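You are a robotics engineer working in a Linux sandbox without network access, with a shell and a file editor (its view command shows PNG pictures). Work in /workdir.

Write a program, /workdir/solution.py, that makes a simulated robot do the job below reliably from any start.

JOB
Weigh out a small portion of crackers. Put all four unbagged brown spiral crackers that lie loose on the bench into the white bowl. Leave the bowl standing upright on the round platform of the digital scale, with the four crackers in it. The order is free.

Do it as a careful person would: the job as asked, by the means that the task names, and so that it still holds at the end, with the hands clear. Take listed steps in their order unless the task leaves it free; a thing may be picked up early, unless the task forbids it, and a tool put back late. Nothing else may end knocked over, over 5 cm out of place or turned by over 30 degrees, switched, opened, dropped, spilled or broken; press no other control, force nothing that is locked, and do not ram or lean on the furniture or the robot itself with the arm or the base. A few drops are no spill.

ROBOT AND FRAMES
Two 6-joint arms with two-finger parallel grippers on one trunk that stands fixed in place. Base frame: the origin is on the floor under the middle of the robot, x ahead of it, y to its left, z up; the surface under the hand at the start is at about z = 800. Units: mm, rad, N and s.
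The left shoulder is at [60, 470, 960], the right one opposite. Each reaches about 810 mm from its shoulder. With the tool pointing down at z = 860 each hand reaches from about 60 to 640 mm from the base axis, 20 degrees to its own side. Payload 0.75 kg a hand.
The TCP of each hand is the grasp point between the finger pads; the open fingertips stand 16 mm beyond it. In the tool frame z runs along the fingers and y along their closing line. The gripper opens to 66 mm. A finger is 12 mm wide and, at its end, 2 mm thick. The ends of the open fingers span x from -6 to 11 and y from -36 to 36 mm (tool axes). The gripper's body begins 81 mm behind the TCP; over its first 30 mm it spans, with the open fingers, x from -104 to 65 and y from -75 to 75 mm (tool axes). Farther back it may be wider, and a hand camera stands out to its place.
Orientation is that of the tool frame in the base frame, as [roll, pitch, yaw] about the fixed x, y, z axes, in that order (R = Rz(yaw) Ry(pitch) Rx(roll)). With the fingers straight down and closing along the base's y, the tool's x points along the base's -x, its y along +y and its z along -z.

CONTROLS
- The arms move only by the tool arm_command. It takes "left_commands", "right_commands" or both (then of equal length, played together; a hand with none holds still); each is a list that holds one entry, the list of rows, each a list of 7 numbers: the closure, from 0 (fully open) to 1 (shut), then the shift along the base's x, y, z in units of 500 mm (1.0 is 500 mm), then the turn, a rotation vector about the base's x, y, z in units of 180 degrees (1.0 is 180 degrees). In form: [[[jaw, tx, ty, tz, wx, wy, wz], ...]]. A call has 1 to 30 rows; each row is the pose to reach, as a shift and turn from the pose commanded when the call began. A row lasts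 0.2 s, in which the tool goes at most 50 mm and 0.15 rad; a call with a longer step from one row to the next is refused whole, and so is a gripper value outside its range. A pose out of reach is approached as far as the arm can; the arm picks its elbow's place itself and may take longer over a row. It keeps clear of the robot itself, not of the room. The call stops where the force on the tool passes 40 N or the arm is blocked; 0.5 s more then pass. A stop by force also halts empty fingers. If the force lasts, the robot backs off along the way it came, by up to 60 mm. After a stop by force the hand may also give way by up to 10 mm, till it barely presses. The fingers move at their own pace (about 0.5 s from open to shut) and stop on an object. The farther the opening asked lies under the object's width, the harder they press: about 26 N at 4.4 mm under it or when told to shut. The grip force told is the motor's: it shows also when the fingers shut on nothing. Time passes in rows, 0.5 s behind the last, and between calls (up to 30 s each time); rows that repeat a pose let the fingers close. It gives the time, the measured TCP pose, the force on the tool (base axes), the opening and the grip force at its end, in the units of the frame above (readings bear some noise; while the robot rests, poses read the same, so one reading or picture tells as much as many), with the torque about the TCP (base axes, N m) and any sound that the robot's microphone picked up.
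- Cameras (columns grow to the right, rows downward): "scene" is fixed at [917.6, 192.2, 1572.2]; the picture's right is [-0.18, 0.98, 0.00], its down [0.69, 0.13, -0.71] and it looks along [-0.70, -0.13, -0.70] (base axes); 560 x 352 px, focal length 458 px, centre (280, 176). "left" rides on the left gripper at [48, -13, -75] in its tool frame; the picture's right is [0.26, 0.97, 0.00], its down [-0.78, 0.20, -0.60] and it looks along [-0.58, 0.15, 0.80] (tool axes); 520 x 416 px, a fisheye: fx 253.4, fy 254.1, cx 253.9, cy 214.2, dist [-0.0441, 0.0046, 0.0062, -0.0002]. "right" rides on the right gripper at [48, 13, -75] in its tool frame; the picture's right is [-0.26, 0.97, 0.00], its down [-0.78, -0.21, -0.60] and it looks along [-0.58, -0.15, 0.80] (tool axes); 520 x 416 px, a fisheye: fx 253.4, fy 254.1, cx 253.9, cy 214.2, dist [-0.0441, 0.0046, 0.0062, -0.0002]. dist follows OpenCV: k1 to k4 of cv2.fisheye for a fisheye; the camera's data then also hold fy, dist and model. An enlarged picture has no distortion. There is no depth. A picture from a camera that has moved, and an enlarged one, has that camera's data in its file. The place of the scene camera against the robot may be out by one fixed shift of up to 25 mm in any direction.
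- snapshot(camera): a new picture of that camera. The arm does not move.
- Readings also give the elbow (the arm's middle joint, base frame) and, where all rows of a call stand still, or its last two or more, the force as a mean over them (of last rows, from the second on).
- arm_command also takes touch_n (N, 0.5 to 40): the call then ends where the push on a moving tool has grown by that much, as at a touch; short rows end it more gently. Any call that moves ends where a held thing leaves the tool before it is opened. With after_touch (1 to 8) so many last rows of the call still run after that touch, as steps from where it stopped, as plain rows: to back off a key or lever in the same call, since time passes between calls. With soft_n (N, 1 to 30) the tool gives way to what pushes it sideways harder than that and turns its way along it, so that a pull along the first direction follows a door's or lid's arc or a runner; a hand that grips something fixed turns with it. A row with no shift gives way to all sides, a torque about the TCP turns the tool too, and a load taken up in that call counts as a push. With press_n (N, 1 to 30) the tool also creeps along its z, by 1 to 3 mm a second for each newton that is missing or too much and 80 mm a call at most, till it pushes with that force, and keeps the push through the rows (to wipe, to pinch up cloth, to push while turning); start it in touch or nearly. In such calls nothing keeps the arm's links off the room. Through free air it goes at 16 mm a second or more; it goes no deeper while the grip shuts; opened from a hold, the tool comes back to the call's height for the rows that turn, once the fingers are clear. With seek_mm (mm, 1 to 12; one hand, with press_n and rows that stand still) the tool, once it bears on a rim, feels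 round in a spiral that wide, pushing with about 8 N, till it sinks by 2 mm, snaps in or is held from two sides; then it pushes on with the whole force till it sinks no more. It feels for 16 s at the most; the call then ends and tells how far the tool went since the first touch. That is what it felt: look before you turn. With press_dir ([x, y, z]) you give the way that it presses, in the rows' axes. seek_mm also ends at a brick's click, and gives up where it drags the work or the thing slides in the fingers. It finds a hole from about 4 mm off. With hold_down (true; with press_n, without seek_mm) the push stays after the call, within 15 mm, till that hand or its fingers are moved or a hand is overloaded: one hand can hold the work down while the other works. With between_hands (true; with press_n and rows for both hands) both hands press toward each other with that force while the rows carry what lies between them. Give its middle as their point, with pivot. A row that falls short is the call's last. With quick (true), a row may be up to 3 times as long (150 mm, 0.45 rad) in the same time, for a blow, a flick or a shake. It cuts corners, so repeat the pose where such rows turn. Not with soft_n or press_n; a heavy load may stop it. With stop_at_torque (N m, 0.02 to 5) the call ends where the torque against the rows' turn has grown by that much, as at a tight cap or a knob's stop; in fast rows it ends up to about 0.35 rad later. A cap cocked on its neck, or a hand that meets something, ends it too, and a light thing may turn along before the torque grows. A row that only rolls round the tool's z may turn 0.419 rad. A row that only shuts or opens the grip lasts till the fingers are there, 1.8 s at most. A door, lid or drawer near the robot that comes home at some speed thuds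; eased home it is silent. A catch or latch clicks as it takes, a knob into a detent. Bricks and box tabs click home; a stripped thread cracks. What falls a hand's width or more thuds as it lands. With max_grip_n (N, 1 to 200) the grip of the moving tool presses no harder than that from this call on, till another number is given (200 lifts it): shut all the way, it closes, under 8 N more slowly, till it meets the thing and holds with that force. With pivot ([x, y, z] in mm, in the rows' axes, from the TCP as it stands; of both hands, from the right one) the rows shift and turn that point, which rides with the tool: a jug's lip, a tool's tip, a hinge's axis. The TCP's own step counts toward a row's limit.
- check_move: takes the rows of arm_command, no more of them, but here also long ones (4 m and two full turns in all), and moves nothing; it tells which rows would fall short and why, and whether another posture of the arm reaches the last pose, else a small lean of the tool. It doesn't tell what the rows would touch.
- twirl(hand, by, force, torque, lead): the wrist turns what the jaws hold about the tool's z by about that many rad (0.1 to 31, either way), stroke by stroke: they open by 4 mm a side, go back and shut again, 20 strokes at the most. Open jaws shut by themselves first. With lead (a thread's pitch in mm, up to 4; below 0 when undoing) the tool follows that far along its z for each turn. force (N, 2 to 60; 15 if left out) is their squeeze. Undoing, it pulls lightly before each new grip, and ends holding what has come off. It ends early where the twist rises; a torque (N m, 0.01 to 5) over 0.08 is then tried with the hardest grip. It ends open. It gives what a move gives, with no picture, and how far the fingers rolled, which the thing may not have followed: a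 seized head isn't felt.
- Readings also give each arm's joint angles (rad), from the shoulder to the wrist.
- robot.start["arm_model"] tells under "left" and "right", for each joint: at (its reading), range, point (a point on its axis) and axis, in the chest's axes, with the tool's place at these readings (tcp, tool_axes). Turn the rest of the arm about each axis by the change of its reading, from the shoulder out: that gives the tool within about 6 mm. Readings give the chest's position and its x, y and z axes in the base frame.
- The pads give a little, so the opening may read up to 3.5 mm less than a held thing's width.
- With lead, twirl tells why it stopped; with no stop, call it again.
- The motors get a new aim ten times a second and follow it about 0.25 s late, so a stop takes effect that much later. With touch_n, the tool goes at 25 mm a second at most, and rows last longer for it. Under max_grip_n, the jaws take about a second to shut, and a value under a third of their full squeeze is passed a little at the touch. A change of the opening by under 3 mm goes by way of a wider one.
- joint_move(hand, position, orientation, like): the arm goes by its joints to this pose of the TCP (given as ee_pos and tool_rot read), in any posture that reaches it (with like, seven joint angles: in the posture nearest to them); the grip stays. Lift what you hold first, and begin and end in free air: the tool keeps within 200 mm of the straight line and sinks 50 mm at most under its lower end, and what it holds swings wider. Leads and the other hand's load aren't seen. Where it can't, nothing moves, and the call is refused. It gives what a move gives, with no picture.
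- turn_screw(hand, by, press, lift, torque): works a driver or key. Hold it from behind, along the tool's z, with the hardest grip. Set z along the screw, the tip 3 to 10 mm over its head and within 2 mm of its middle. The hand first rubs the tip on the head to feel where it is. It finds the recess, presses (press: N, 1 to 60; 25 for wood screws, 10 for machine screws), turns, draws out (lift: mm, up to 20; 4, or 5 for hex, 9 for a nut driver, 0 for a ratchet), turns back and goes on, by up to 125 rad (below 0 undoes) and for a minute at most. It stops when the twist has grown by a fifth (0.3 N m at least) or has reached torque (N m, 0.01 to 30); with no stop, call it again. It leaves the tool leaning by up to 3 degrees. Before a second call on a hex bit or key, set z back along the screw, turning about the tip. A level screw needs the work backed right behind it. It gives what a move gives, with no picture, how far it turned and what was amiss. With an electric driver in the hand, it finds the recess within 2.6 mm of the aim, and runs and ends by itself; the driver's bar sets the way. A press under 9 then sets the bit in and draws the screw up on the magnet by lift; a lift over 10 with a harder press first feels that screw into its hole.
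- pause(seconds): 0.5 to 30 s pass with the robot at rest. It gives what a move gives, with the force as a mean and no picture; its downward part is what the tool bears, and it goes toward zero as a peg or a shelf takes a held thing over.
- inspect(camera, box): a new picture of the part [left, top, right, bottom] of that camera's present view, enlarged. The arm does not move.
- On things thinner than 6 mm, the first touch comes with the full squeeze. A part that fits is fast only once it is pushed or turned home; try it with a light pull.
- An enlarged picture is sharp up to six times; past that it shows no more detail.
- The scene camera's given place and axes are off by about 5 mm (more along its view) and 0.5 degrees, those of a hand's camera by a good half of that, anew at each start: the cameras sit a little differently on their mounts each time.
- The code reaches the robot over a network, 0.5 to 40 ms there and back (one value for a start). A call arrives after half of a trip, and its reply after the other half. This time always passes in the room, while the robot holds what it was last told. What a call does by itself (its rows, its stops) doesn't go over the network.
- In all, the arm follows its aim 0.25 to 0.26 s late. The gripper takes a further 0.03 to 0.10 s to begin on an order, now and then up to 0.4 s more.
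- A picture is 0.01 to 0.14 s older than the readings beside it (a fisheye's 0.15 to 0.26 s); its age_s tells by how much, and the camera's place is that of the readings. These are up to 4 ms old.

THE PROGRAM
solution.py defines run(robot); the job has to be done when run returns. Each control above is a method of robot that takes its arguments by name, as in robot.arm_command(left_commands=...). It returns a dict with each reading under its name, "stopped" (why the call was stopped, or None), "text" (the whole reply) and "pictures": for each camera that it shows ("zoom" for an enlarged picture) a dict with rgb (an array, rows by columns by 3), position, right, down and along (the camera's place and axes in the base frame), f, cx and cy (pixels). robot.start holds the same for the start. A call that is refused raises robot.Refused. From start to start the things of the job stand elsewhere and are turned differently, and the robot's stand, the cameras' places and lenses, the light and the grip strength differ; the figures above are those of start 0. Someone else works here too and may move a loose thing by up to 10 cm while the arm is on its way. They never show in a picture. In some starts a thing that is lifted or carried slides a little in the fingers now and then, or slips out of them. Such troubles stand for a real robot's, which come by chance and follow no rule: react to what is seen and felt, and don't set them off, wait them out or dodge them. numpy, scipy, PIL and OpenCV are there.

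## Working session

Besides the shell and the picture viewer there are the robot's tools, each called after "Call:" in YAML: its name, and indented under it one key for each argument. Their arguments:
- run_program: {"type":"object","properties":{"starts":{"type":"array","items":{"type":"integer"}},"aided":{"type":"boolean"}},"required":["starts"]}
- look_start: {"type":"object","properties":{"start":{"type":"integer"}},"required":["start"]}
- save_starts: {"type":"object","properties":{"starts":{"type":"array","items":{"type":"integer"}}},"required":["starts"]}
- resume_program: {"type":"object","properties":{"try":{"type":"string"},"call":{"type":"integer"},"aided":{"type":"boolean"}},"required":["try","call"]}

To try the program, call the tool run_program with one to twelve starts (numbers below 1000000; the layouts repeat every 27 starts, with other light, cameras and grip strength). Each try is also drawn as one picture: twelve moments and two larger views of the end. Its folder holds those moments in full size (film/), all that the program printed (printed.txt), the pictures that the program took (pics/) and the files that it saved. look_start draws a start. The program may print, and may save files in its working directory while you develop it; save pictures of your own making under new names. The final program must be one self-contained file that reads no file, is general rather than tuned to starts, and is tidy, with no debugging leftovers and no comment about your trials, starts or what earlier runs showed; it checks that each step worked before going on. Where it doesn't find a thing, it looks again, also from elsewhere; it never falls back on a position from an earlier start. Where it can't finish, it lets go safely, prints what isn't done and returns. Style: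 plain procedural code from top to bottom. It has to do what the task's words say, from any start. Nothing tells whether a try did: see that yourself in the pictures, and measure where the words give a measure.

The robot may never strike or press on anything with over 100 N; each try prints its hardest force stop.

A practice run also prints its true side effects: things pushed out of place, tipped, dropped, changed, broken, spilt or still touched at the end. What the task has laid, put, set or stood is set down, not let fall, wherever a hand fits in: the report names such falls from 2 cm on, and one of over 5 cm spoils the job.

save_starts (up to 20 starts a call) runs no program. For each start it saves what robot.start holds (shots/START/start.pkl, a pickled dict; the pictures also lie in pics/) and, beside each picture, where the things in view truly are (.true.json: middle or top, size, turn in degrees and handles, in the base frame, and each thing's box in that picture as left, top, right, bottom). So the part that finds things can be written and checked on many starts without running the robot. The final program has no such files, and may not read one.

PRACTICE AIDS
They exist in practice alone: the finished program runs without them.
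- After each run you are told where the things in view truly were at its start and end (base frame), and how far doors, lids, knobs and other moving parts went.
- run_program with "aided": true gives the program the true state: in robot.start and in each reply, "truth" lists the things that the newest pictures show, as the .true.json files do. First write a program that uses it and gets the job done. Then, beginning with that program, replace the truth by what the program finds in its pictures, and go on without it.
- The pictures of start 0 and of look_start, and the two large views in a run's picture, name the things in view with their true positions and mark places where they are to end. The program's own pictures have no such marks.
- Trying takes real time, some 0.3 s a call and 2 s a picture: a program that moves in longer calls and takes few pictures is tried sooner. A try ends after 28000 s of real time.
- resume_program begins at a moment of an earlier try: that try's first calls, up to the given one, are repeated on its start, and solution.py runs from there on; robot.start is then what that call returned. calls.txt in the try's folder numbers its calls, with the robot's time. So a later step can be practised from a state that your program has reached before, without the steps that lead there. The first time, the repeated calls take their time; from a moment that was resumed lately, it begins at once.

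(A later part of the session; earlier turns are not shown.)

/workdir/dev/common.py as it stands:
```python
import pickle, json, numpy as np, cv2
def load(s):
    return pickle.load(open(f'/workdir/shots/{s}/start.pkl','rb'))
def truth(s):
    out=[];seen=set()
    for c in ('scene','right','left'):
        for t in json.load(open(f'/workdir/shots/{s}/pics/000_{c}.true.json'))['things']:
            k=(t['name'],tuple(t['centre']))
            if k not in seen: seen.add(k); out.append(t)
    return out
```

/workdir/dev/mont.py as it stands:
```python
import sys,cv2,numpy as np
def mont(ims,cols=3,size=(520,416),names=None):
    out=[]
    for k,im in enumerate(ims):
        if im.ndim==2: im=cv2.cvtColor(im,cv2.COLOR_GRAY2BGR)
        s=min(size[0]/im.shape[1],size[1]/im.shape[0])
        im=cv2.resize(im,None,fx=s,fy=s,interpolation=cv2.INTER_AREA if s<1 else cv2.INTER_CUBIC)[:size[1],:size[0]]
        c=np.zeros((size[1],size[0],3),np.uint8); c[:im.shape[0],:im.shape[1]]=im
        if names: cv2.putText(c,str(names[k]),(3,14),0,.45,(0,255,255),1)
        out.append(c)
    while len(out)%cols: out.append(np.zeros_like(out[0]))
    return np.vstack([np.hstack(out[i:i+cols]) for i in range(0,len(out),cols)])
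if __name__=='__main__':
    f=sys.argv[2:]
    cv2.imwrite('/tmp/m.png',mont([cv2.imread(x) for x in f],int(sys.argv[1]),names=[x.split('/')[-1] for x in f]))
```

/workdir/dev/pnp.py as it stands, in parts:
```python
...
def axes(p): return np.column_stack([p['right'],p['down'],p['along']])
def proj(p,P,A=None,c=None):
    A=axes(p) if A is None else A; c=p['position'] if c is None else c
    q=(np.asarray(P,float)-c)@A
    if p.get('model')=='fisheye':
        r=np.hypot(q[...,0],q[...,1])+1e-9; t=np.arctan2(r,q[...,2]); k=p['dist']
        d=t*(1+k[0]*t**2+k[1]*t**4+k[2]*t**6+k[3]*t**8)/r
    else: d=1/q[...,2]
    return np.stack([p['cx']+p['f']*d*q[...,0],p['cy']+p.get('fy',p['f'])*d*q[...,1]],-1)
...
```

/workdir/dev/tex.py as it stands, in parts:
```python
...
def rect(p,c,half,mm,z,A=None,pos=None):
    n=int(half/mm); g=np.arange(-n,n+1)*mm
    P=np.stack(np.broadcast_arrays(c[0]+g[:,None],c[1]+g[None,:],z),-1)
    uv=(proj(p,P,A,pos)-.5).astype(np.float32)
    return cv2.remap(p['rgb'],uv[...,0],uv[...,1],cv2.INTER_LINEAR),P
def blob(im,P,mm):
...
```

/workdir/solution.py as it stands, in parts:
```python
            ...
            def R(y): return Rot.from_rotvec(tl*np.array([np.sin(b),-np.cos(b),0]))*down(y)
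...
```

View /tmp/m.png

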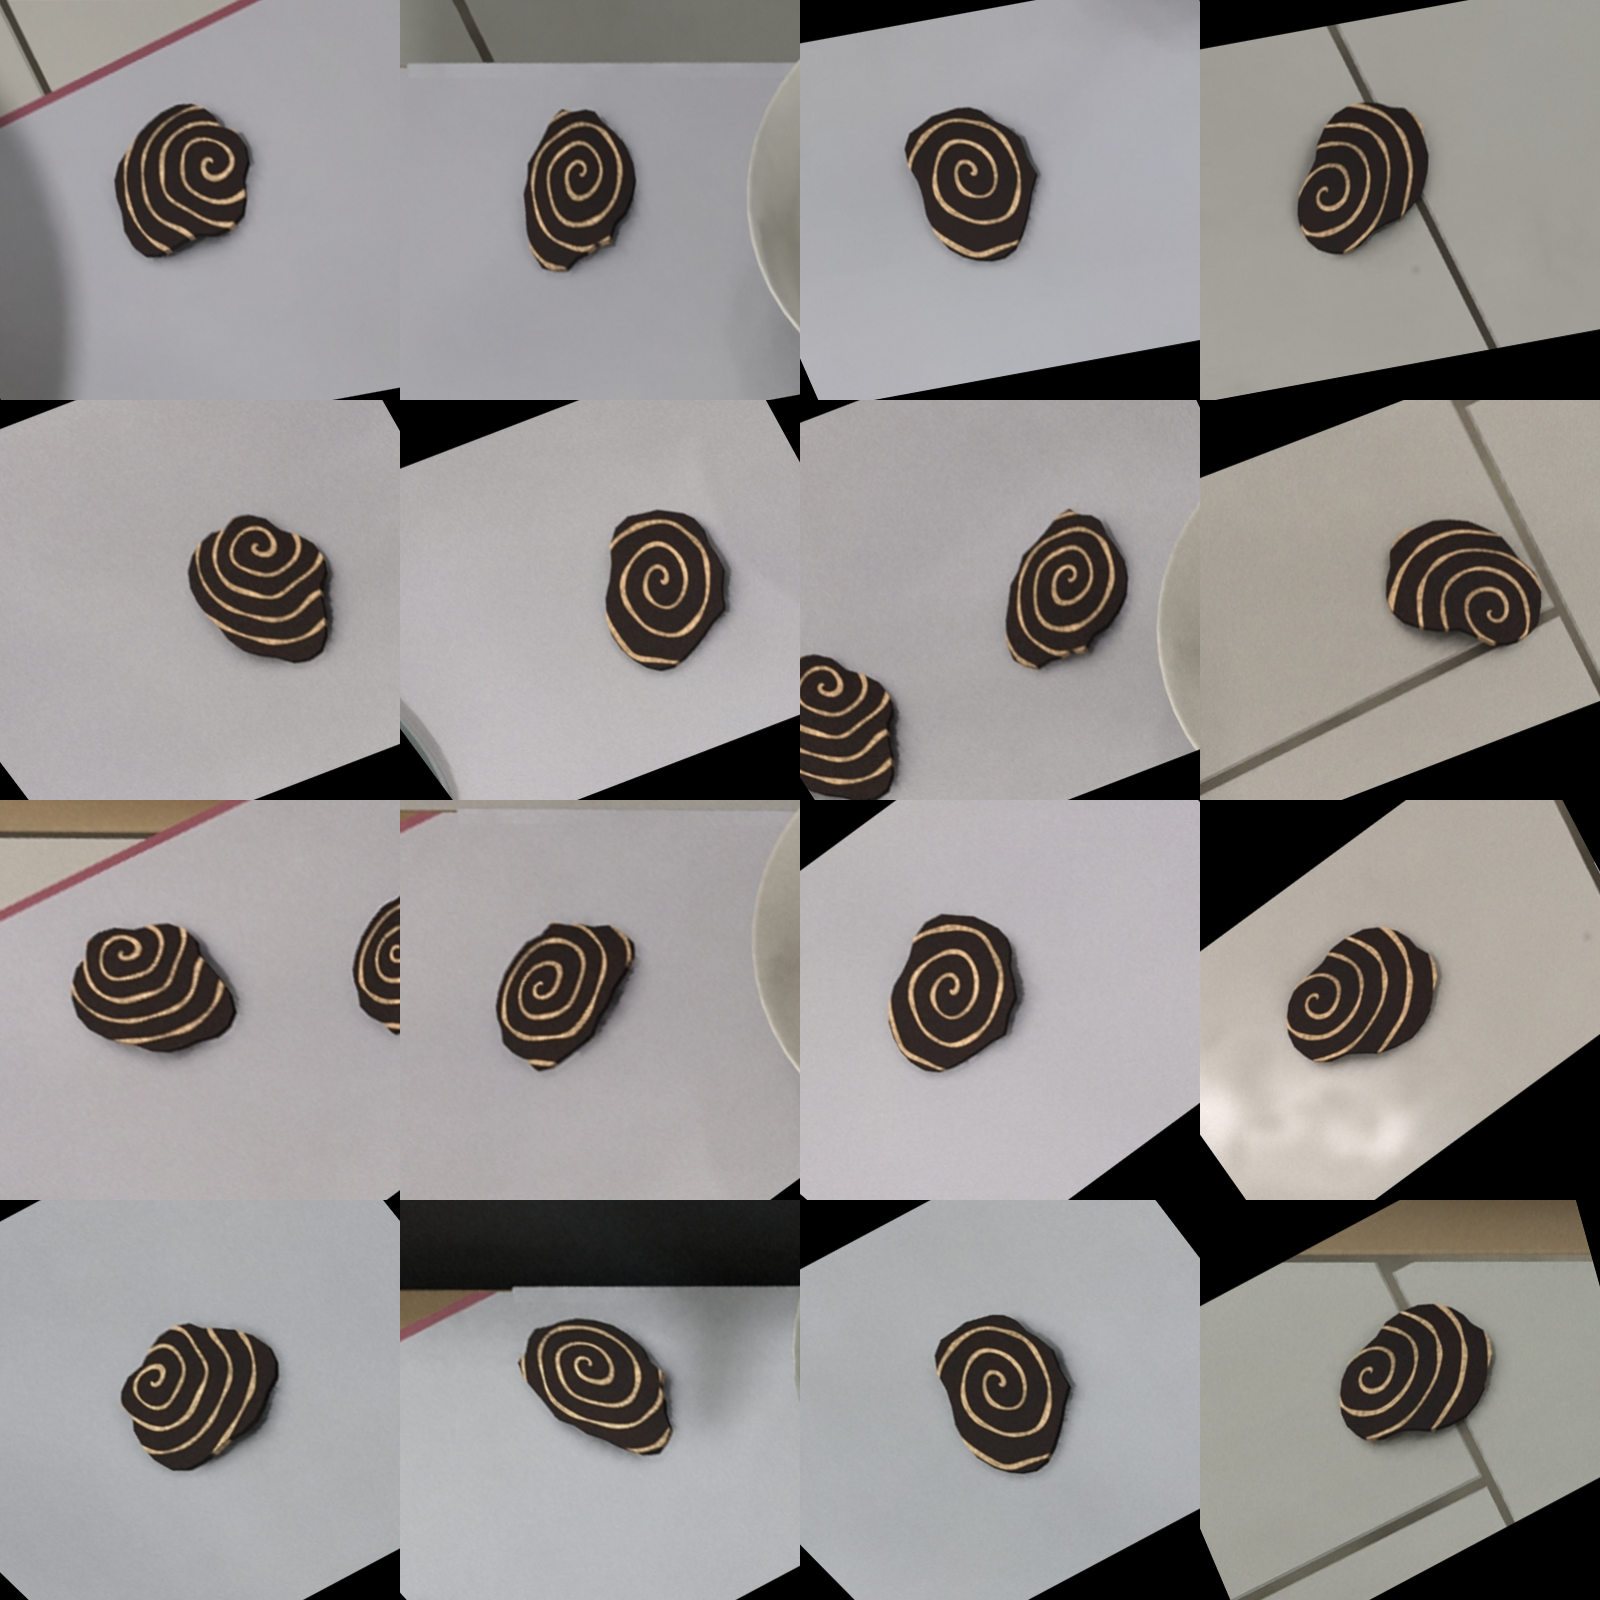

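```bash
cd /workdir/dev; cat > ba.py <<'E'
from tex import *
from scipy.sparse import lil_matrix
def rays(p,uv):
    x=(uv[...,0]-p['cx'])/p['f']; y=(uv[...,1]-p['cy'])/p.get('fy',p['f'])
    if p.get('model')=='fisheye':
        d=np.hypot(x,y)+1e-9; t=d.copy(); k=p['dist']
        for _ in range(8): t=d/(1+k[0]*t**2+k[1]*t**4+k[2]*t**6+k[3]*t**8)
        v=np.stack([x/d*np.sin(t),y/d*np.sin(t),np.cos(t)],-1)
    else:
        v=np.stack([x,y,np.ones_like(x)],-1); v/=np.linalg.norm(v,axis=-1,keepdims=True)
    return v@axes(p).T
import sys
out={}
for s in (0,1,2,12):
  log=pickle.load(open(f'../runs/004_start{s}/log.pkl','rb'))
  cs=np.array(sorted([t['centre'] for t in log[0][1]['truth'] if t['name']=='spiral cracker'],key=lambda c:c[1]))
  for h in ('right','left'):
    V=[('start',log[0][1]['pictures'][h],log[0][1])]+[(t,r['pictures'][h],st) for t,r,st in log if t.startswith(h) and h in r['pictures']]
    mx=np.max([p['rgb'].mean(2) for _,p,_ in V],0)
    mask=cv2.erode((mx>70).astype(np.uint8),np.ones((13,13)))
    sift=cv2.SIFT_create(contrastThreshold=.02); F=[]
    for _,p,_ in V:
        k,d=sift.detectAndCompute(cv2.cvtColor(p['rgb'],cv2.COLOR_RGB2GRAY),mask)
        F.append((rays(p,np.array([q.pt for q in k])+.25),d))
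    L=[]
    for v,(t,p,st) in enumerate(V):
        for i,c in enumerate(cs):
            if (p['position'][2]-800)/np.linalg.norm(p['position']-c)<.3: continue
            im,P=rect(p,c,70,1,803); m,q=blob(im,P,1)
            if q is None or np.linalg.norm(q-c)>45: continue
            uv=proj(p,P[m]).astype(int).clip(0,[519,415])
            if (mx[uv[:,1],uv[:,0]]>70).mean()<.999: continue
            r=q-p['position']; L.append((v,i,r/np.linalg.norm(r)))
    M=[];bf=cv2.BFMatcher()
    for a in range(len(V)):
        for b in range(a+1,len(V)):
            if np.linalg.norm(V[a][1]['position']-V[b][1]['position'])<25: continue
            for m,n in bf.knnMatch(F[a][1],F[b][1],k=2):
                if m.distance<.7*n.distance: M.append((a,b,*F[a][0][m.queryIdx],*F[b][0][m.trainIdx]))
    M=np.array(M); C=np.array([p['position'] for _,p,_ in V]); T=np.array([st[h+'_ee_pos'] for _,_,st in V])
    lv=np.array([l[0] for l in L]); li=np.array([l[1] for l in L]); lr=np.array([l[2] for l in L])
    def res(x):
        X=x[:-12].reshape(-1,6); R=Rot.from_rotvec(X[:,:3]).as_matrix(); c=T+X[:,3:]+np.einsum('nij,nj->ni',R,C-T)
        a=M[:,0].astype(int);b=M[:,1].astype(int)
        ra=np.einsum('nij,nj->ni',R[a],M[:,2:5]); rb=np.einsum('nij,nj->ni',R[b],M[:,5:]); t=c[b]-c[a]
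        na=np.cross(t,ra); nb=np.cross(t,rb)
        e=(na*rb).sum(1)/np.sqrt((na**2).sum(1)+(nb**2).sum(1))*253
        d=(cs+x[-12:].reshape(4,3))[li]-c[lv]; d/=np.linalg.norm(d,axis=1,keepdims=True)
        el=(d-np.einsum('nij,nj->ni',R[lv],lr))*253
        return np.r_[e,el.ravel()*.7,(X/[.2,.2,.2,15,15,15]).ravel(),x[-12:]/np.tile([2,2,.5],4)]
    x=np.zeros(len(V)*6+12)
    for th in (15,4,1.5):
        M=M[np.abs(res(x)[:len(M)])<th]
        x=least_squares(res,x,loss='soft_l1',f_scale=1,x_scale=np.r_[np.tile([.01]*3+[2]*3,len(V)),np.ones(12)],max_nfev=10).x
    r=res(x); print(s,h,len(M),len(L),r[:len(M)].std(),np.median(np.abs(r[len(M):len(M)+3*len(L)])),x[-12:])
    X=x[:-12].reshape(-1,6)
    for (t,p,st),y in zip(V,X):
        Rt=Rot.from_euler('xyz',st[h+'_tool_rot'])
        print(f'  {t:18s}',np.degrees(y[:3]),y[3:],'tool',np.degrees(Rt.inv().apply(y[:3])))
    out[s,h]=(V,X,log[0][1]['arm_model'][h])
pickle.dump(out,open('ba.pkl','wb'))
E
time python3 ba.py
```

```text
0 right 3384 37 0.5054228644204511 0.17816103056876922 [-1.6  0.9 -0.1  0.5 -1.2  0.1  1.2 -1.3 -0.  -0.3 -0.  -0. ]
  start              [-0.5 -3.6  1.9] [-1.3  3.2 -1.8] tool [ 0.5 -3.6 -1.9]
  right 1 1000 0     [-0.9 -3.6  2.9] [ 0.6  4.6 -1.6] tool [ 1.  -3.7 -2.8]
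  right 1 920 0      [-0.2 -3.2  3.5] [1.2 3.  0.3] tool [ 0.2 -3.1 -3.5]
  right 1 870 0      [-0.4 -2.9  3.8] [0.7 3.9 1. ] tool [ 0.4 -2.9 -3.8]
  right 1 870 0.7    [-0.4 -3.   3.8] [0.4 4.  0.9] tool [ 2.2 -2.  -3.8]
  right 1 870 -0.7   [-0.7 -2.6  3.9] [1.6 3.9 0.6] tool [-1.2 -2.4 -3.9]
  right 1 870 0      [-0.3 -2.9  3.8] [0.5 4.1 0.4] tool [ 0.3 -2.9 -3.8]
  right 1 835 0      [-0.2 -2.7  4. ] [0.2 4.1 1.4] tool [ 0.2 -2.7 -4. ]
  right 1 880 0      [-0.3 -2.9  3.9] [0.7 3.8 0.7] tool [ 0.4 -3.  -3.8]
  right 1 1000 0     [-0.2 -3.4  2.9] [ 1.   2.1 -0.9] tool [ 0.3 -3.5 -2.8]
  right 2 1000 0     [-1.4 -3.   1.3] [-1.1  5.1  0.3] tool [ 1.4 -3.1 -1.3]
  right 2 920 0      [-0.4 -2.3  2.5] [0.2 3.  5.3] tool [ 0.5 -2.4 -2.4]
  right 2 870 0      [-1.3 -2.6  2.8] [-0.1  4.5  2.5] tool [ 1.3 -2.7 -2.8]
  right 2 870 0.7    [-1.1 -2.6  2.8] [-0.4  3.1  3.3] tool [ 2.6 -1.3 -2.8]
  right 2 870 -0.7   [-0.9 -2.5  2.7] [0.3 4.7 3.3] tool [-0.9 -2.5 -2.6]
  right 2 870 0      [-1.  -2.5  2.8] [-0.7  4.2  4.2] tool [ 1.  -2.5 -2.7]
  right 2 835 0      [-1.5 -2.3  2.8] [-1.6  5.3  5.1] tool [ 1.5 -2.3 -2.8]
  right 2 880 0      [-1.4 -3.   2.9] [0.3 4.2 0. ] tool [ 1.5 -3.  -2.7]
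  right 2 1000 0     [-1.6 -3.2  1.5] [-2.3  6.  -0.9] tool [ 1.6 -3.2 -1.5]
0 left 1476 4 0.5006464107314916 0.07202589067086373 [ 0.  -0.  -0.  -0.   0.  -0.  -0.  -0.  -0.  -0.3 -0.1  0. ]
  start              [ 1.1 -2.5 -0.4] [ 2.8 -5.8  7.6] tool [-1.1 -2.5  0.4]
  left 3 1000 0      [ 1.7 -2.1 -0.7] [-0.3  2.8 -1.5] tool [-1.7 -2.1  0.7]
  left 3 920 0       [ 1.6 -2.6 -1.1] [ 1.   1.8 -1.7] tool [-1.6 -2.6  1.1]
  left 3 870 0       [ 1.1 -2.5 -1.5] [ 2.6  1.  -1.2] tool [-1.1 -2.5  1.5]
  left 3 870 0.7     [ 1.9 -2.6 -1.5] [ 3.2  2.6 -1.3] tool [ 0.2 -3.2  1.5]
  left 3 870 -0.7    [ 1.2 -2.1 -1.6] [ 1.3 -0.7 -1.2] tool [-2.3 -0.8  1.6]
  left 3 870 0       [ 1.6 -2.3 -1.5] [ 2.8  0.2 -0.2] tool [-1.6 -2.2  1.5]
  left 3 835 0       [ 0.8 -2.8 -1.7] [ 3.5  0.4 -1.1] tool [-0.8 -2.7  1.7]
  left 3 880 0       [ 2.1 -2.1 -1.4] [ 3.1 -0.2 -0.8] tool [-2.2 -2.1  1.3]
  left 3 1000 0      [ 2.4 -2.4 -0.6] [-0.5  0.7 -2.9] tool [-2.5 -2.4  0.5]
1 right 2791 36 0.48252804410089983 0.08526290267318852 [ 0.2 -1.4 -0.   0.1  0.3 -0.   0.3  0.6  0.1  0.   0.   0. ]
  start              [-1.  -1.2 -1. ] [-1.   1.4 -1.7] tool [ 1.  -1.1  1. ]
  right 1 1000 0     [-0.2 -0.5 -1. ] [-0.5  0.4 -1.6] tool [ 0.4 -0.6  0.9]
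  right 1 920 0      [-1.8 -1.  -0.8] [-1.9  3.8 -2.8] tool [ 2.  -1.1  0.3]
  right 1 870 0      [-1.8 -0.8 -0.7] [-1.6  2.8 -2.9] tool [ 1.9 -0.9  0.2]
  right 1 870 0.7    [-1.3 -0.7 -0.6] [-0.9 -0.4 -2.4] tool [1.6 0.3 0.3]
  right 1 870 -0.7   [-0.1 -1.3 -0.3] [-1.8  2.8 -1.7] tool [-0.7 -1.1  0.1]
  right 1 870 0      [-1.  -0.8 -0.6] [-1.6  1.9 -3.5] tool [ 1.1 -0.9  0.3]
  right 1 835 0      [-0.4 -0.7 -0.5] [-1.7  1.5 -3. ] tool [ 0.5 -0.8  0.3]
  right 1 880 0      [-1.9 -1.1 -0.7] [-1.4  2.2 -4.4] tool [ 2.  -1.2  0.2]
  right 1 1000 0     [ 0.5 -0.3 -0.9] [ 0.  -1.7 -0.3] tool [-0.3 -0.4  0.9]
  right 2 1000 0     [-0.9 -1.  -0.9] [-1.1  1.3 -1.3] tool [ 0.9 -1.   1. ]
  right 2 920 0      [-2.1 -1.3 -0.7] [-2.3  2.8 -3. ] tool [ 2.1 -1.3  0.7]
  right 2 870 0      [-1.3 -1.1 -0.6] [-2.7  0.5 -2.4] tool [ 1.3 -1.1  0.6]
  right 2 870 0.7    [-1.  -1.  -0.7] [-1.4 -1.9 -2.2] tool [ 1.4 -0.1  0.7]
  right 2 870 -0.7   [-0.  -1.8 -0.2] [-2.8  0.6 -2.7] tool [-1.1 -1.4  0.2]
  right 2 870 0      [-0.9 -1.1 -0.6] [-2.4 -0.2 -2.4] tool [ 0.9 -1.1  0.6]
  right 2 835 0      [-0.5 -1.  -0.6] [-2.4 -0.6 -1.8] tool [ 0.5 -1.   0.6]
  right 2 880 0      [-1.9 -1.4 -0.5] [-2.4  0.4 -4.3] tool [ 1.9 -1.3  0.6]
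  right 2 1000 0     [-0.8 -1.1 -0.8] [-1.9  0.4 -1.6] tool [ 0.8 -1.   0.9]
1 left 1384 11 0.45404281446624795 0.10287631110339487 [ 0.   0.  -0.   0.  -0.   0.   0.   0.1 -0.  -0.2 -0.9 -0. ]
  start              [ 2.2 -2.8  0.1] [2.9 3.9 1.5] tool [-2.2 -2.8 -0.2]
  left 3 1000 0      [ 2.9 -1.  -0.8] [2.2 3.7 3.4] tool [-3.  -1.1  0.7]
  left 3 920 0       [ 2.5 -1.8 -1.3] [0.6 4.  4. ] tool [-2.5 -1.7  1.4]
  left 3 870 0       [ 1.7 -2.  -1.7] [0.8 3.8 4.2] tool [-1.7 -2.   1.7]
  left 3 870 0.7     [ 1.6 -2.3 -1.7] [0.3 6.4 3.2] tool [ 0.3 -2.8  1.7]
  left 3 870 -0.7    [ 2.  -2.  -1.6] [0.3 1.2 1.9] tool [-2.8 -0.3  1.6]
  left 3 870 0       [ 1.8 -1.9 -1.8] [0.9 3.5 4. ] tool [-1.8 -1.8  1.8]
  left 3 835 0       [ 1.7 -1.9 -1.9] [1.7 2.6 3.1] tool [-1.7 -1.9  1.9]
  left 3 880 0       [ 1.7 -2.  -1.8] [1.  4.  2.7] tool [-1.8 -2.   1.7]
  left 3 1000 0      [ 2.4 -1.3 -0.9] [0.9 5.8 3.4] tool [-2.4 -1.3  0.8]
2 right 2230 27 0.48935255529540084 0.08140190168385318 [-0.3  0.3 -0.   1.  -0.3  0.1 -0.3 -2.2 -0.1  0.   0.   0. ]
  start              [ 3.7 -5.   1.5] [ 0.8 -2.4 -1.2] tool [-3.7 -5.  -1.5]
  right 1 1000 0     [ 2.9 -4.7  2.7] [2.4 1.1 0.5] tool [-2.9 -4.7 -2.6]
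  right 1 920 0      [ 3.5 -3.8  3.5] [2.3 4.  2.2] tool [-3.5 -3.8 -3.5]
  right 1 870 0      [ 3.2 -3.6  4.1] [-0.1  7.6  2.4] tool [-3.2 -3.6 -4.1]
  right 1 870 0.7    [ 3.6 -3.7  4. ] [1.3 7.5 2.3] tool [-0.4 -5.1 -4. ]
  right 1 870 -0.7   [ 3.  -3.3  3.8] [-0.8  8.3  1.6] tool [-4.4 -0.7 -3.8]
  right 1 870 0      [ 3.3 -3.4  4.1] [0.1 7.5 3.2] tool [-3.3 -3.4 -4.1]
  right 1 835 0      [ 3.5 -3.3  4.3] [-1.4  9.5  3. ] tool [-3.4 -3.3 -4.4]
  right 1 880 0      [ 3.5 -3.5  4.1] [0.6 7.6 2.6] tool [-3.4 -3.6 -4.1]
  right 1 1000 0     [ 3.5 -4.6  2.7] [ 2.9 -0.9 -0.2] tool [-3.4 -4.6 -2.6]
  right 2 1000 0     [ 1.3 -5.   1.7] [-1.9  1.7  5.3] tool [-1.6 -4.6 -2.2]
  right 2 920 0      [ 1.6 -3.9  2.6] [-2.   4.8 10.9] tool [-2.1 -3.4 -2.9]
  right 2 870 0      [ 2.3 -3.6  3.2] [-2.8  6.7  7.3] tool [-2.9 -3.1 -3.2]
  right 2 870 0.7    [ 2.3 -3.8  2.9] [-1.8  6.3  7.5] tool [-0.  -4.3 -3.1]
  right 2 870 -0.7   [ 2.6 -3.2  3.4] [-4.2  8.1  9.6] tool [-4.2  0.  -3.4]
  right 2 870 0      [ 2.4 -3.4  3.2] [-3.5  6.7  8.2] tool [-3.  -2.9 -3.3]
  right 2 835 0      [ 2.1 -3.5  3.4] [-4.4  9.1  7.2] tool [-2.8 -3.  -3.5]
  right 2 880 0      [ 2.6 -3.5  3.2] [-3.5  7.3  7.1] tool [-3.  -3.  -3.2]
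  right 2 1000 0     [ 3.1 -5.1  1.9] [-1.2 -2.7  3. ] tool [-3.4 -4.8 -2.1]
2 left 1243 11 0.5493402307619408 0.08257636719863154 [-0.2 -0.1  0.   0.2  0.4 -0.  -0.  -0.  -0.   0.  -0.5 -0. ]
  start              [-0.7  2.6  0.8] [3.6 1.5 3.4] tool [ 0.7  2.6 -0.8]
  left 3 1000 0      [-2.4  1.1  1. ] [-0.2 -3.1  9.2] tool [ 2.4  1.1 -1. ]
  left 3 920 0       [-2.9  0.9  1.6] [-0.4 -0.4  5.5] tool [ 2.9  0.9 -1.6]
  left 3 870 0       [-4.8 -0.1  1.8] [-1.9  2.6  3.4] tool [ 4.8 -0.2 -1.8]
  left 3 870 0.7     [-4.2  0.   1.8] [-0.2  0.9  3. ] tool [ 3.2  2.7 -1.8]
  left 3 870 -0.7    [-5.   0.1  1.8] [-1.8  4.   3.3] tool [ 3.9 -3.2 -1.8]
  left 3 870 0       [-4.8 -0.4  1.8] [-1.7  2.6  1.9] tool [ 4.9 -0.4 -1.8]
  left 3 835 0       [-5.5  0.2  2. ] [-0.6  2.1  2.9] tool [ 5.5  0.1 -2. ]
  left 3 880 0       [-4.6 -0.4  1.8] [-1.6  2.1  1.2] tool [ 4.7 -0.4 -1.6]
  left 3 1000 0      [-2.3  1.   1.1] [-0.3 -3.1  7.5] tool [ 2.4  1.  -1. ]
12 right 3804 39 0.5181863370264521 0.15522891027001112 [ 0.7 -0.2 -0.1 -0.   1.1  0.1 -0.8 -2.  -0.   0.   0.   0. ]
  start              [-2.5 -3.9  3.5] [-4.3 -1.4  3.5] tool [ 2.5 -3.9 -3.5]
  right 1 1000 0     [-2.4 -4.5  3.9] [-1.2  2.7 -1.8] tool [ 2.5 -4.6 -3.8]
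  right 1 920 0      [-2.8 -3.6  4.7] [ 2.2  3.4 -0.4] tool [ 2.8 -3.5 -4.7]
  right 1 870 0      [-2.3 -2.8  5.2] [2.8 3.  2.1] tool [ 2.3 -2.8 -5.2]
  right 1 870 0.7    [-2.9 -3.2  5. ] [2.  4.8 1.2] tool [ 4.2 -0.5 -5. ]
  right 1 870 -0.7   [-2.5 -2.6  5.4] [3.3 1.9 1.6] tool [ 0.2 -3.5 -5.4]
  right 1 870 0      [-2.  -2.6  5.3] [2.7 2.5 3.3] tool [ 2.  -2.6 -5.3]
  right 1 835 0      [-1.7 -1.9  5.5] [2.7 2.5 4.2] tool [ 1.7 -1.9 -5.5]
  right 1 880 0      [-2.5 -2.9  5.2] [3.1 3.2 1.1] tool [ 2.6 -3.1 -5.1]
  right 1 1000 0     [-2.4 -4.1  4. ] [ 0.5  2.4 -0.5] tool [ 2.4 -4.2 -3.8]
  right 2 1000 0     [-3.  -4.   3.5] [-4.3  1.   4.8] tool [ 3.  -4.  -3.5]
  right 2 920 0      [-3.5 -3.8  4.3] [-1.9  2.5  3.1] tool [ 3.4 -3.8 -4.3]
  right 2 870 0      [-3.  -2.9  4.8] [0.  1.6 3. ] tool [ 2.9 -2.9 -4.8]
  right 2 870 0.7    [-2.9 -3.4  4.6] [ 0.4  1.  -0.7] tool [ 4.4 -0.7 -4.6]
  right 2 870 -0.7   [-3.2 -2.8  4.7] [1.  2.1 2.8] tool [ 0.7 -4.3 -4.7]
  right 2 870 0      [-3.1 -2.7  4.8] [-0.   1.6  4.6] tool [ 3.1 -2.7 -4.8]
  right 2 835 0      [-3.5 -2.9  4.9] [0.2 2.1 2.3] tool [ 3.5 -2.9 -4.9]
  right 2 880 0      [-3.7 -3.   4.7] [0.5 2.3 1.5] tool [ 3.8 -3.1 -4.4]
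  right 2 1000 0     [-2.3 -3.5  3.7] [-2.8 -0.6  6.2] tool [ 2.4 -3.6 -3.6]
12 left 1542 12 0.5157193080191335 0.2569031040791111 [ 0.4 -0.   0.  -0.3  0.5 -0.  -0.1 -0.3  0.  -0.2 -0.1 -0. ]
  start              [-1.6  1.8  1.5] [-0.8  7.5  5.6] tool [ 1.6  1.8 -1.5]
  left 3 1000 0      [-1.6  1.5  2.2] [ 0.8 -0.5  3.4] tool [ 1.6  1.5 -2.1]
  left 3 920 0       [-1.1  1.5  2.5] [ 1.4 -1.9  2.1] tool [ 1.1  1.5 -2.6]
  left 3 870 0       [-1.2  1.8  2.8] [ 1.8 -0.9  3.1] tool [ 1.2  1.8 -2.8]
  left 3 870 0.7     [-1.4  1.6  2.7] [ 1.5 -0.7  2. ] tool [ 0.   2.1 -2.7]
  left 3 870 -0.7    [-1.2  1.7  2.8] [ 2.2 -1.1  3. ] tool [ 2.1  0.5 -2.8]
  left 3 870 0       [-1.2  1.7  2.9] [ 2.1 -1.   2.4] tool [ 1.2  1.7 -2.9]
  left 3 835 0       [-1.1  1.6  3. ] [ 2.1 -0.5  2. ] tool [ 1.1  1.6 -3. ]
  left 3 880 0       [-1.1  1.5  2.8] [ 1.7 -1.1  1.3] tool [ 1.2  1.6 -2.8]
  left 3 1000 0      [-1.4  1.7  2.2] [ 1.4 -1.8  5.1] tool [ 1.4  1.7 -2.1]/workdir/dev/tex.py:11: RuntimeWarning: divide by zero encountered in divide
  wb=np.median(f[g>=bg],0); f=f/wb
/workdir/dev/tex.py:11: RuntimeWarning: invalid value encountered in divide
  wb=np.median(f[g>=bg],0); f=f/wb
/workdir/dev/tex.py:12: RuntimeWarning: invalid value encountered in subtract
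  warm=(f[...,0]-f[...,2])/(f[...,0]+f[...,2]+.1)

real	0m20.746s
user	0m37.877s
sys	0m0.391s
```

```bash
cd /workdir/dev; cat > jm.py <<'E'
from pnp import *
out=pickle.load(open('ba.pkl','rb'))
def chain(model,q):
    R=np.eye(3); t=np.array([0,0,960.]); pts=[];ax=[]
    for k in range(7):
        a=np.array(model['axis'][k]); p=np.array(model['point'][k])
        if not a.any(): continue
        a=a/np.linalg.norm(a)
        pts.append(R@p+t); ax.append(R@a)
        J=Rot.from_rotvec(a*(q[k]-model['at'][k])).as_matrix()
        t=t+R@(p-J@p); R=R@J
    return np.array(pts),np.array(ax),R@model['tcp']+t
for (s,h),(V,X,model) in out.items():
  for sag in (0,1):
    A=[];b=[];fk=[]
    for (t,p,st),y in zip(V,X):
        P,a,tcp=chain(model,st[h+'_joint angles']); fk.append(tcp-st[h+'_ee_pos'])
        J=np.r_[a.T,np.cross(a,tcp-P).T]
        Rt=Rot.from_euler('xyz',st[h+'_tool_rot']).as_matrix()
        ms=[(P[2],1,2),(P[4],.6,3),((P[5]+tcp)/2,.7,6)]
        tau=np.array([sum(m*a[j]@np.cross(c-P[j],[0,0,-.0098]) for c,m,n in ms if j<n) for j in range(6)])
        A.append(np.c_[J,np.r_[np.zeros((3,3)),Rt],(J*tau)[:,1:5]*sag]/np.array([.006]*3+[1.5]*3)[:,None]); b.append(y/([.006]*3+[1.5]*3))
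    A=np.vstack(A);b=np.hstack(b); pr=np.diag(1/np.array([.05]*6+[3]*3+[.005,.005,.02,.02]))
    x=np.linalg.lstsq(np.r_[A,pr],np.r_[b,np.zeros(13)],rcond=None)[0]
    r=(A@x-b).reshape(-1,6)*([.34]*3+[1.5]*3)
    print(s,h,np.degrees(x[:6]),x[6:9],np.degrees(x[9:]),'res',r.std(0),'fk',np.abs(fk).max(0))
E
python3 jm.py; cd ../runs/004_start1/pics; ls *.png | tr '\n' ' '; python3 /workdir/dev/mont.py 4 $(ls *right.png | sed -n '2p;4p;8p;10p;11p;13p;17p;19p') $(ls *left.png | sed -n '2p;4p') $(ls *zoom.png | sed -n '5,6p')
```

```text
0 right [ 1.3 -0.5  0.1 -2.9 -0.9 -1.1] [1.3 1.1 2.5] [0. 0. 0. 0.] res [0.3 0.3 0.1 0.5 0.9 1.8] fk [0.5 0.5 0.6]
0 right [ 1.3 -0.2 -0.3 -2.9 -1.  -1. ] [1.4 0.9 1.9] [-0.   0.1  0.   0.1] res [0.3 0.3 0.1 0.5 0.9 1.7] fk [0.5 0.5 0.6]
0 left [ 0.7 -1.   0.7 -2.4 -1.6  0.5] [ 0.6 -1.8  3.6] [0. 0. 0. 0.] res [0.5 0.3 0.1 1.  2.  2.6] fk [0.3 0.5 0.5]
0 left [ 0.7  0.7  0.6 -2.4 -1.6  0.5] [ 0.8 -1.9  3.3] [-0.3  0.  -0.  -0.2] res [0.5 0.3 0.1 1.  2.  2.3] fk [0.3 0.5 0.5]
1 right [ 0.6  0.1 -0.  -1.6 -0.2  1.7] [ 2.  -0.1  1.3] [0. 0. 0. 0.] res [0.7 0.3 0.2 0.8 1.3 1. ] fk [0.6 0.6 1. ]
1 right [ 0.6  0.3  0.6 -1.6 -0.2  1.7] [ 2.3 -0.3  0.6] [-0.  -0.2  0.1 -0.3] res [0.7 0.3 0.2 0.7 1.2 0.9] fk [0.6 0.6 1. ]
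1 left [ 1.  -1.1  1.1 -3.  -0.8  1. ] [-2.5  0.2 -1. ] [0. 0. 0. 0.] res [0.4 0.4 0.1 0.5 0.8 1.1] fk [0.4 0.6 0.5]
1 left [ 1.  -2.   0.2 -3.  -1.   1. ] [-2.5  0.2 -1.8] [ 0.2  0.3 -0.  -0.3] res [0.3 0.4 0.1 0.5 0.8 1. ] fk [0.4 0.6 0.5]
2 right [ 1.1 -1.4  1.1 -1.1 -4.3 -1.8] [ 4.2 -6.4  1.8] [0. 0. 0. 0.] res [0.4 0.8 0.6 3.1 3.7 1.7] fk [0.4 0.5 0.9]
2 right [ 1.1 -1.8 -0.2 -1.1 -4.6 -1.7] [ 2.8 -5.6  3.9] [-0.   0.5 -0.2  3. ] res [0.5 0.7 0.6 2.4 3.1 1.6] fk [0.4 0.5 0.9]
2 left [-2.1 -0.7  0.8  4.  -0.8 -1.9] [ 0.7 -2.1 -2.6] [0. 0. 0. 0.] res [1.4 0.5 0.5 1.4 1.7 2.6] fk [0.7 0.4 0.8]
2 left [-2.1 -0.2  0.7  4.  -0.9 -1.9] [ 0.8 -2.1 -2.6] [-0.1  0.1 -0.1 -0.1] res [1.4 0.5 0.5 1.4 1.7 2.7] fk [0.7 0.4 0.8]
12 right [ 1.9 -0.4 -1.  -4.7  1.2 -0.8] [2.3 2.  4.9] [0. 0. 0. 0.] res [0.5 0.5 0.3 1.7 2.1 1.9] fk [0.6 0.6 0.5]
12 right [ 1.9  0.4 -0.9 -4.7  1.1 -0.8] [2.9 1.2 3.8] [-0.1 -0.1  0.   0.4] res [0.5 0.4 0.3 1.8 2.1 2. ] fk [0.6 0.6 0.5]
12 left [-1.2 -0.2 -1.2  2.3  1.7  0.3] [-1.2  1.3  2.8] [0. 0. 0. 0.] res [0.3 0.2 0.2 1.2 1.1 0.8] fk [0.7 0.4 0.5]
12 left [-1.2  0.6 -0.7  2.3  1.5  0.3] [-0.4  1.8  2. ] [-0.1 -0.2 -0.   0.1] res [0.2 0.2 0.2 0.9 1.  0.9] fk [0.7 0.4 0.5]
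000_left.png 000_right.png 000_scene.png 001_zoom.png 002_zoom.png 003_zoom.png 004_zoom.png 005_zoom.png 006_zoom.png 008_right.png 010_right.png 013_right.png 015_right.png 018_right.png 020_right.png 022_right.png 023_zoom.png 025_right.png 028_right.png 030_right.png 032_right.png 034_right.png 037_right.png 039_right.png 042_right.png 044_right.png 045_zoom.png 047_right.png 049_right.png 053_left.png 055_left.png 058_left.png 060_left.png 063_left.png 065_left.png 067_left.png 068_zoom.png 070_left.png 073_left.png 
```

View /tmp/m.png

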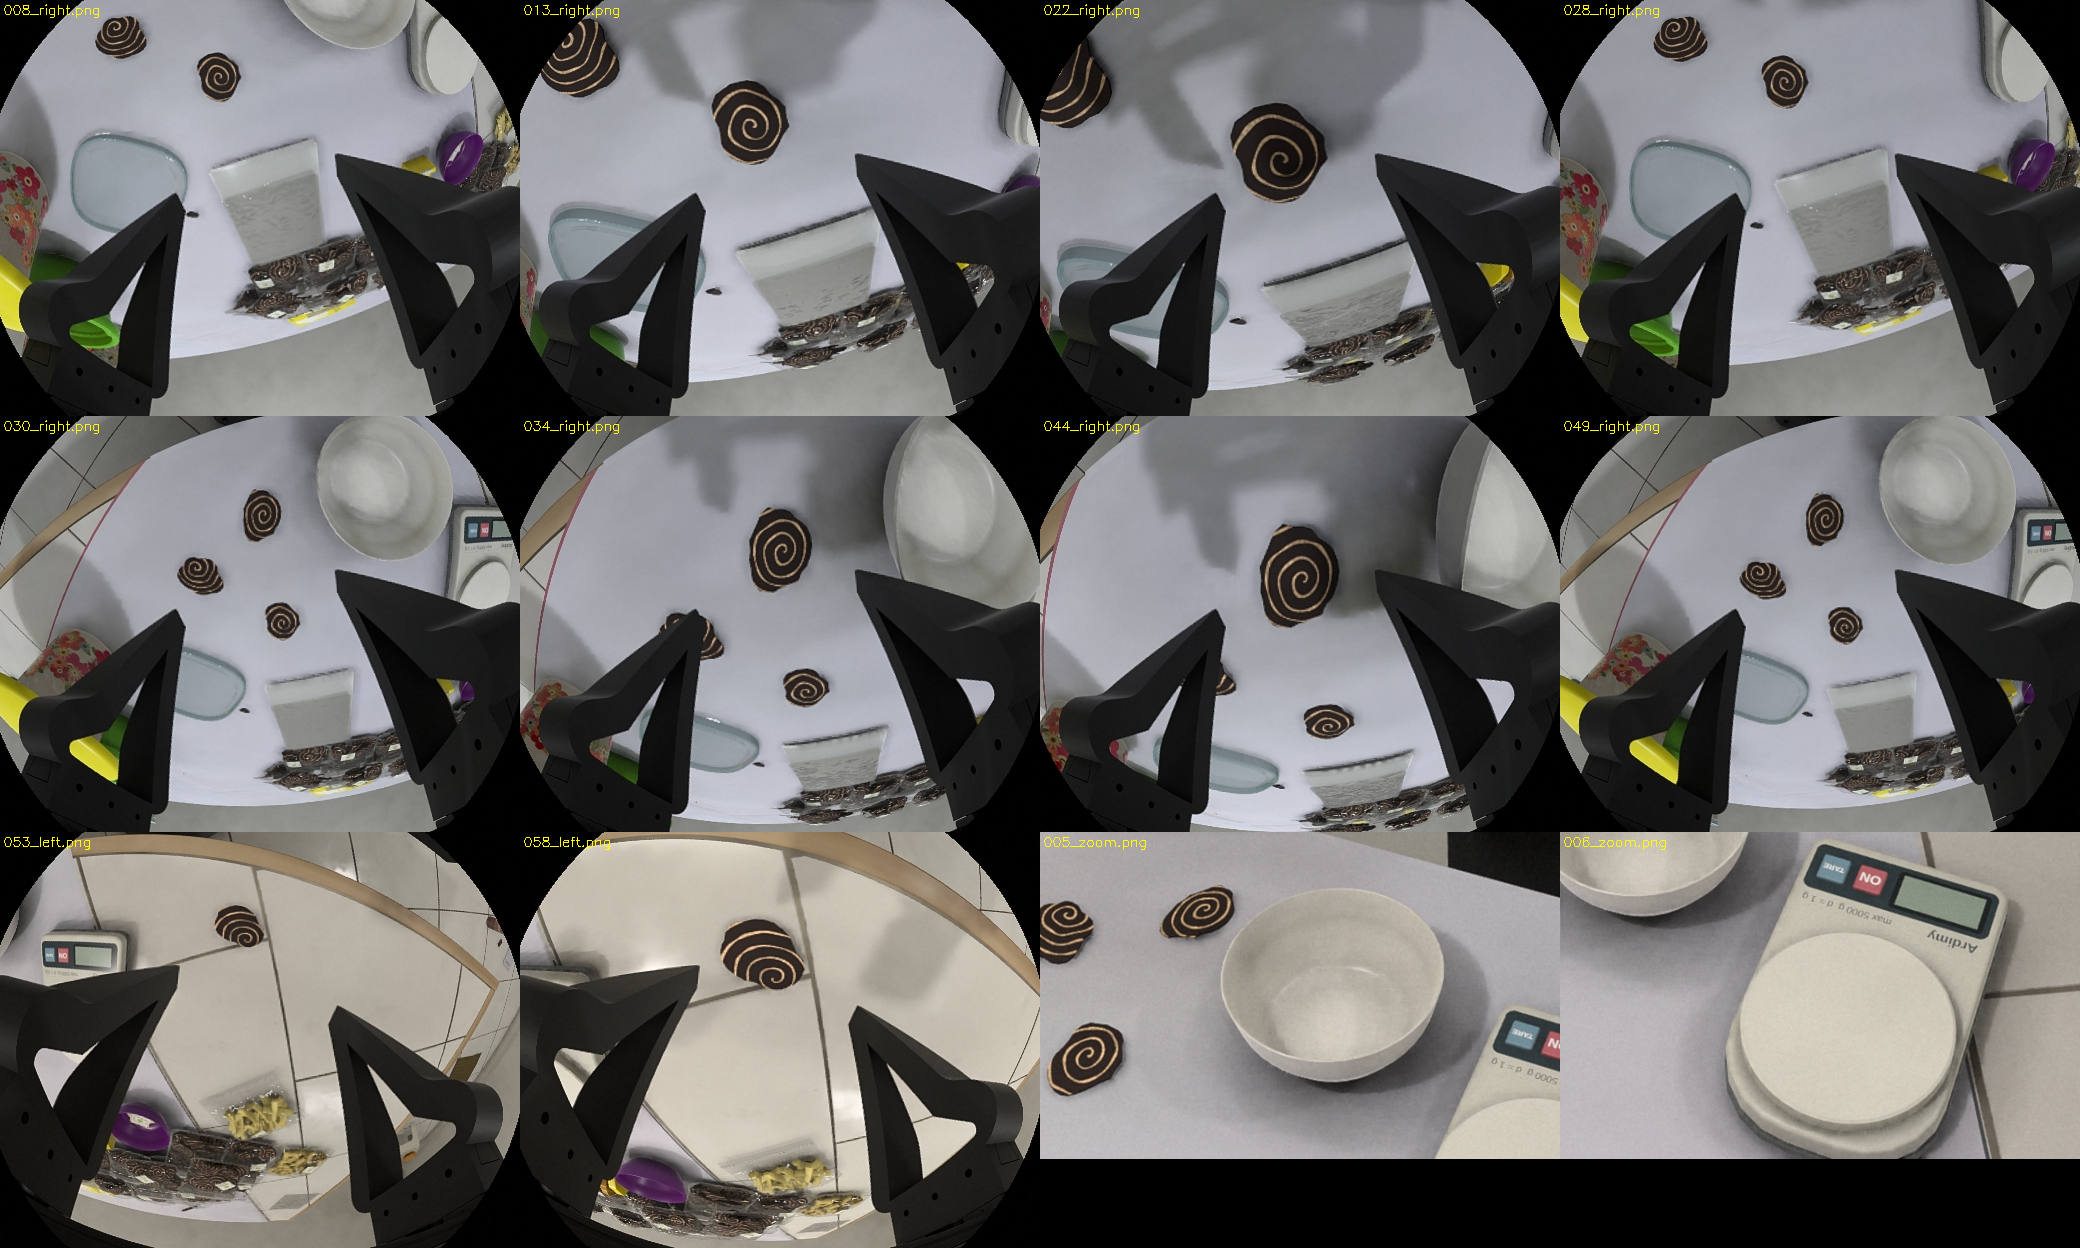

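```bash
cd /workdir/runs/003_start0/pics; python3 -c "
import cv2,numpy as np
ims=[cv2.resize((255*(cv2.imread(f)/255.)**.5).astype(np.uint8),None,fx=2,fy=2,interpolation=cv2.INTER_CUBIC) for f in ('002_right.png','046_right.png')]
for im in ims:
    for k in range(0,1040,100):
        cv2.line(im,(k,0),(k,831),(0,255,0),1); cv2.line(im,(0,k),(1039,k),(0,255,0),1)
cv2.imwrite('/tmp/m.png',np.hstack(ims))
"
cd /workdir/dev; cat > bowlprof.py <<'E'
from tex import *
ims=[]
for s in (0,12):
    log=pickle.load(open(f'../runs/004_start{s}/log.pkl','rb'))
    b=np.array([t['centre'] for t in log[0][1]['truth'] if t['name']=='weighing bowl'][0])
    p=[r for t,r,_ in log if t=='weighing bowl'][0]['pictures']['zoom']
    g=cv2.GaussianBlur(p['rgb'].mean(2).astype(np.float32),(0,0),1.2); G=np.minimum(np.hypot(*np.gradient(g)),4)
    a=np.linspace(0,6.283,120)
    ring=lambda c,r,z: np.c_[c[0]+r*np.cos(a),c[1]+r*np.sin(a),a*0+z]
    best=max((ndi.map_coordinates(G,(proj(p,ring(b[:2]+[dx,dy],67.5,857+dz))-.5).T[::-1],order=1).mean(),dx,dy,dz) for dx in range(-25,25) for dy in range(-20,20) for dz in range(-15,16,5))
    print(best); c=b[:2]+best[1:3]; dz=best[3]
    im=cv2.resize(p['rgb'][...,::-1],None,fx=2,fy=2,interpolation=cv2.INTER_CUBIC)
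    for r,z in ((68,857),(66,845),(61,832),(53,820),(42,810),(33,805)):
        for u in proj(p,ring(c,r,z+dz))*2: cv2.circle(im,tuple(u.astype(int)),1,(0,0,255),-1)
    ims.append(im[80:640,260:860])
cv2.imwrite('/tmp/b.png',np.hstack(ims))
E
python3 bowlprof.py
```

```text
(np.float32(3.8525162), -11, -10, -5)
(np.float32(3.8728824), 3, 10, 15)
```

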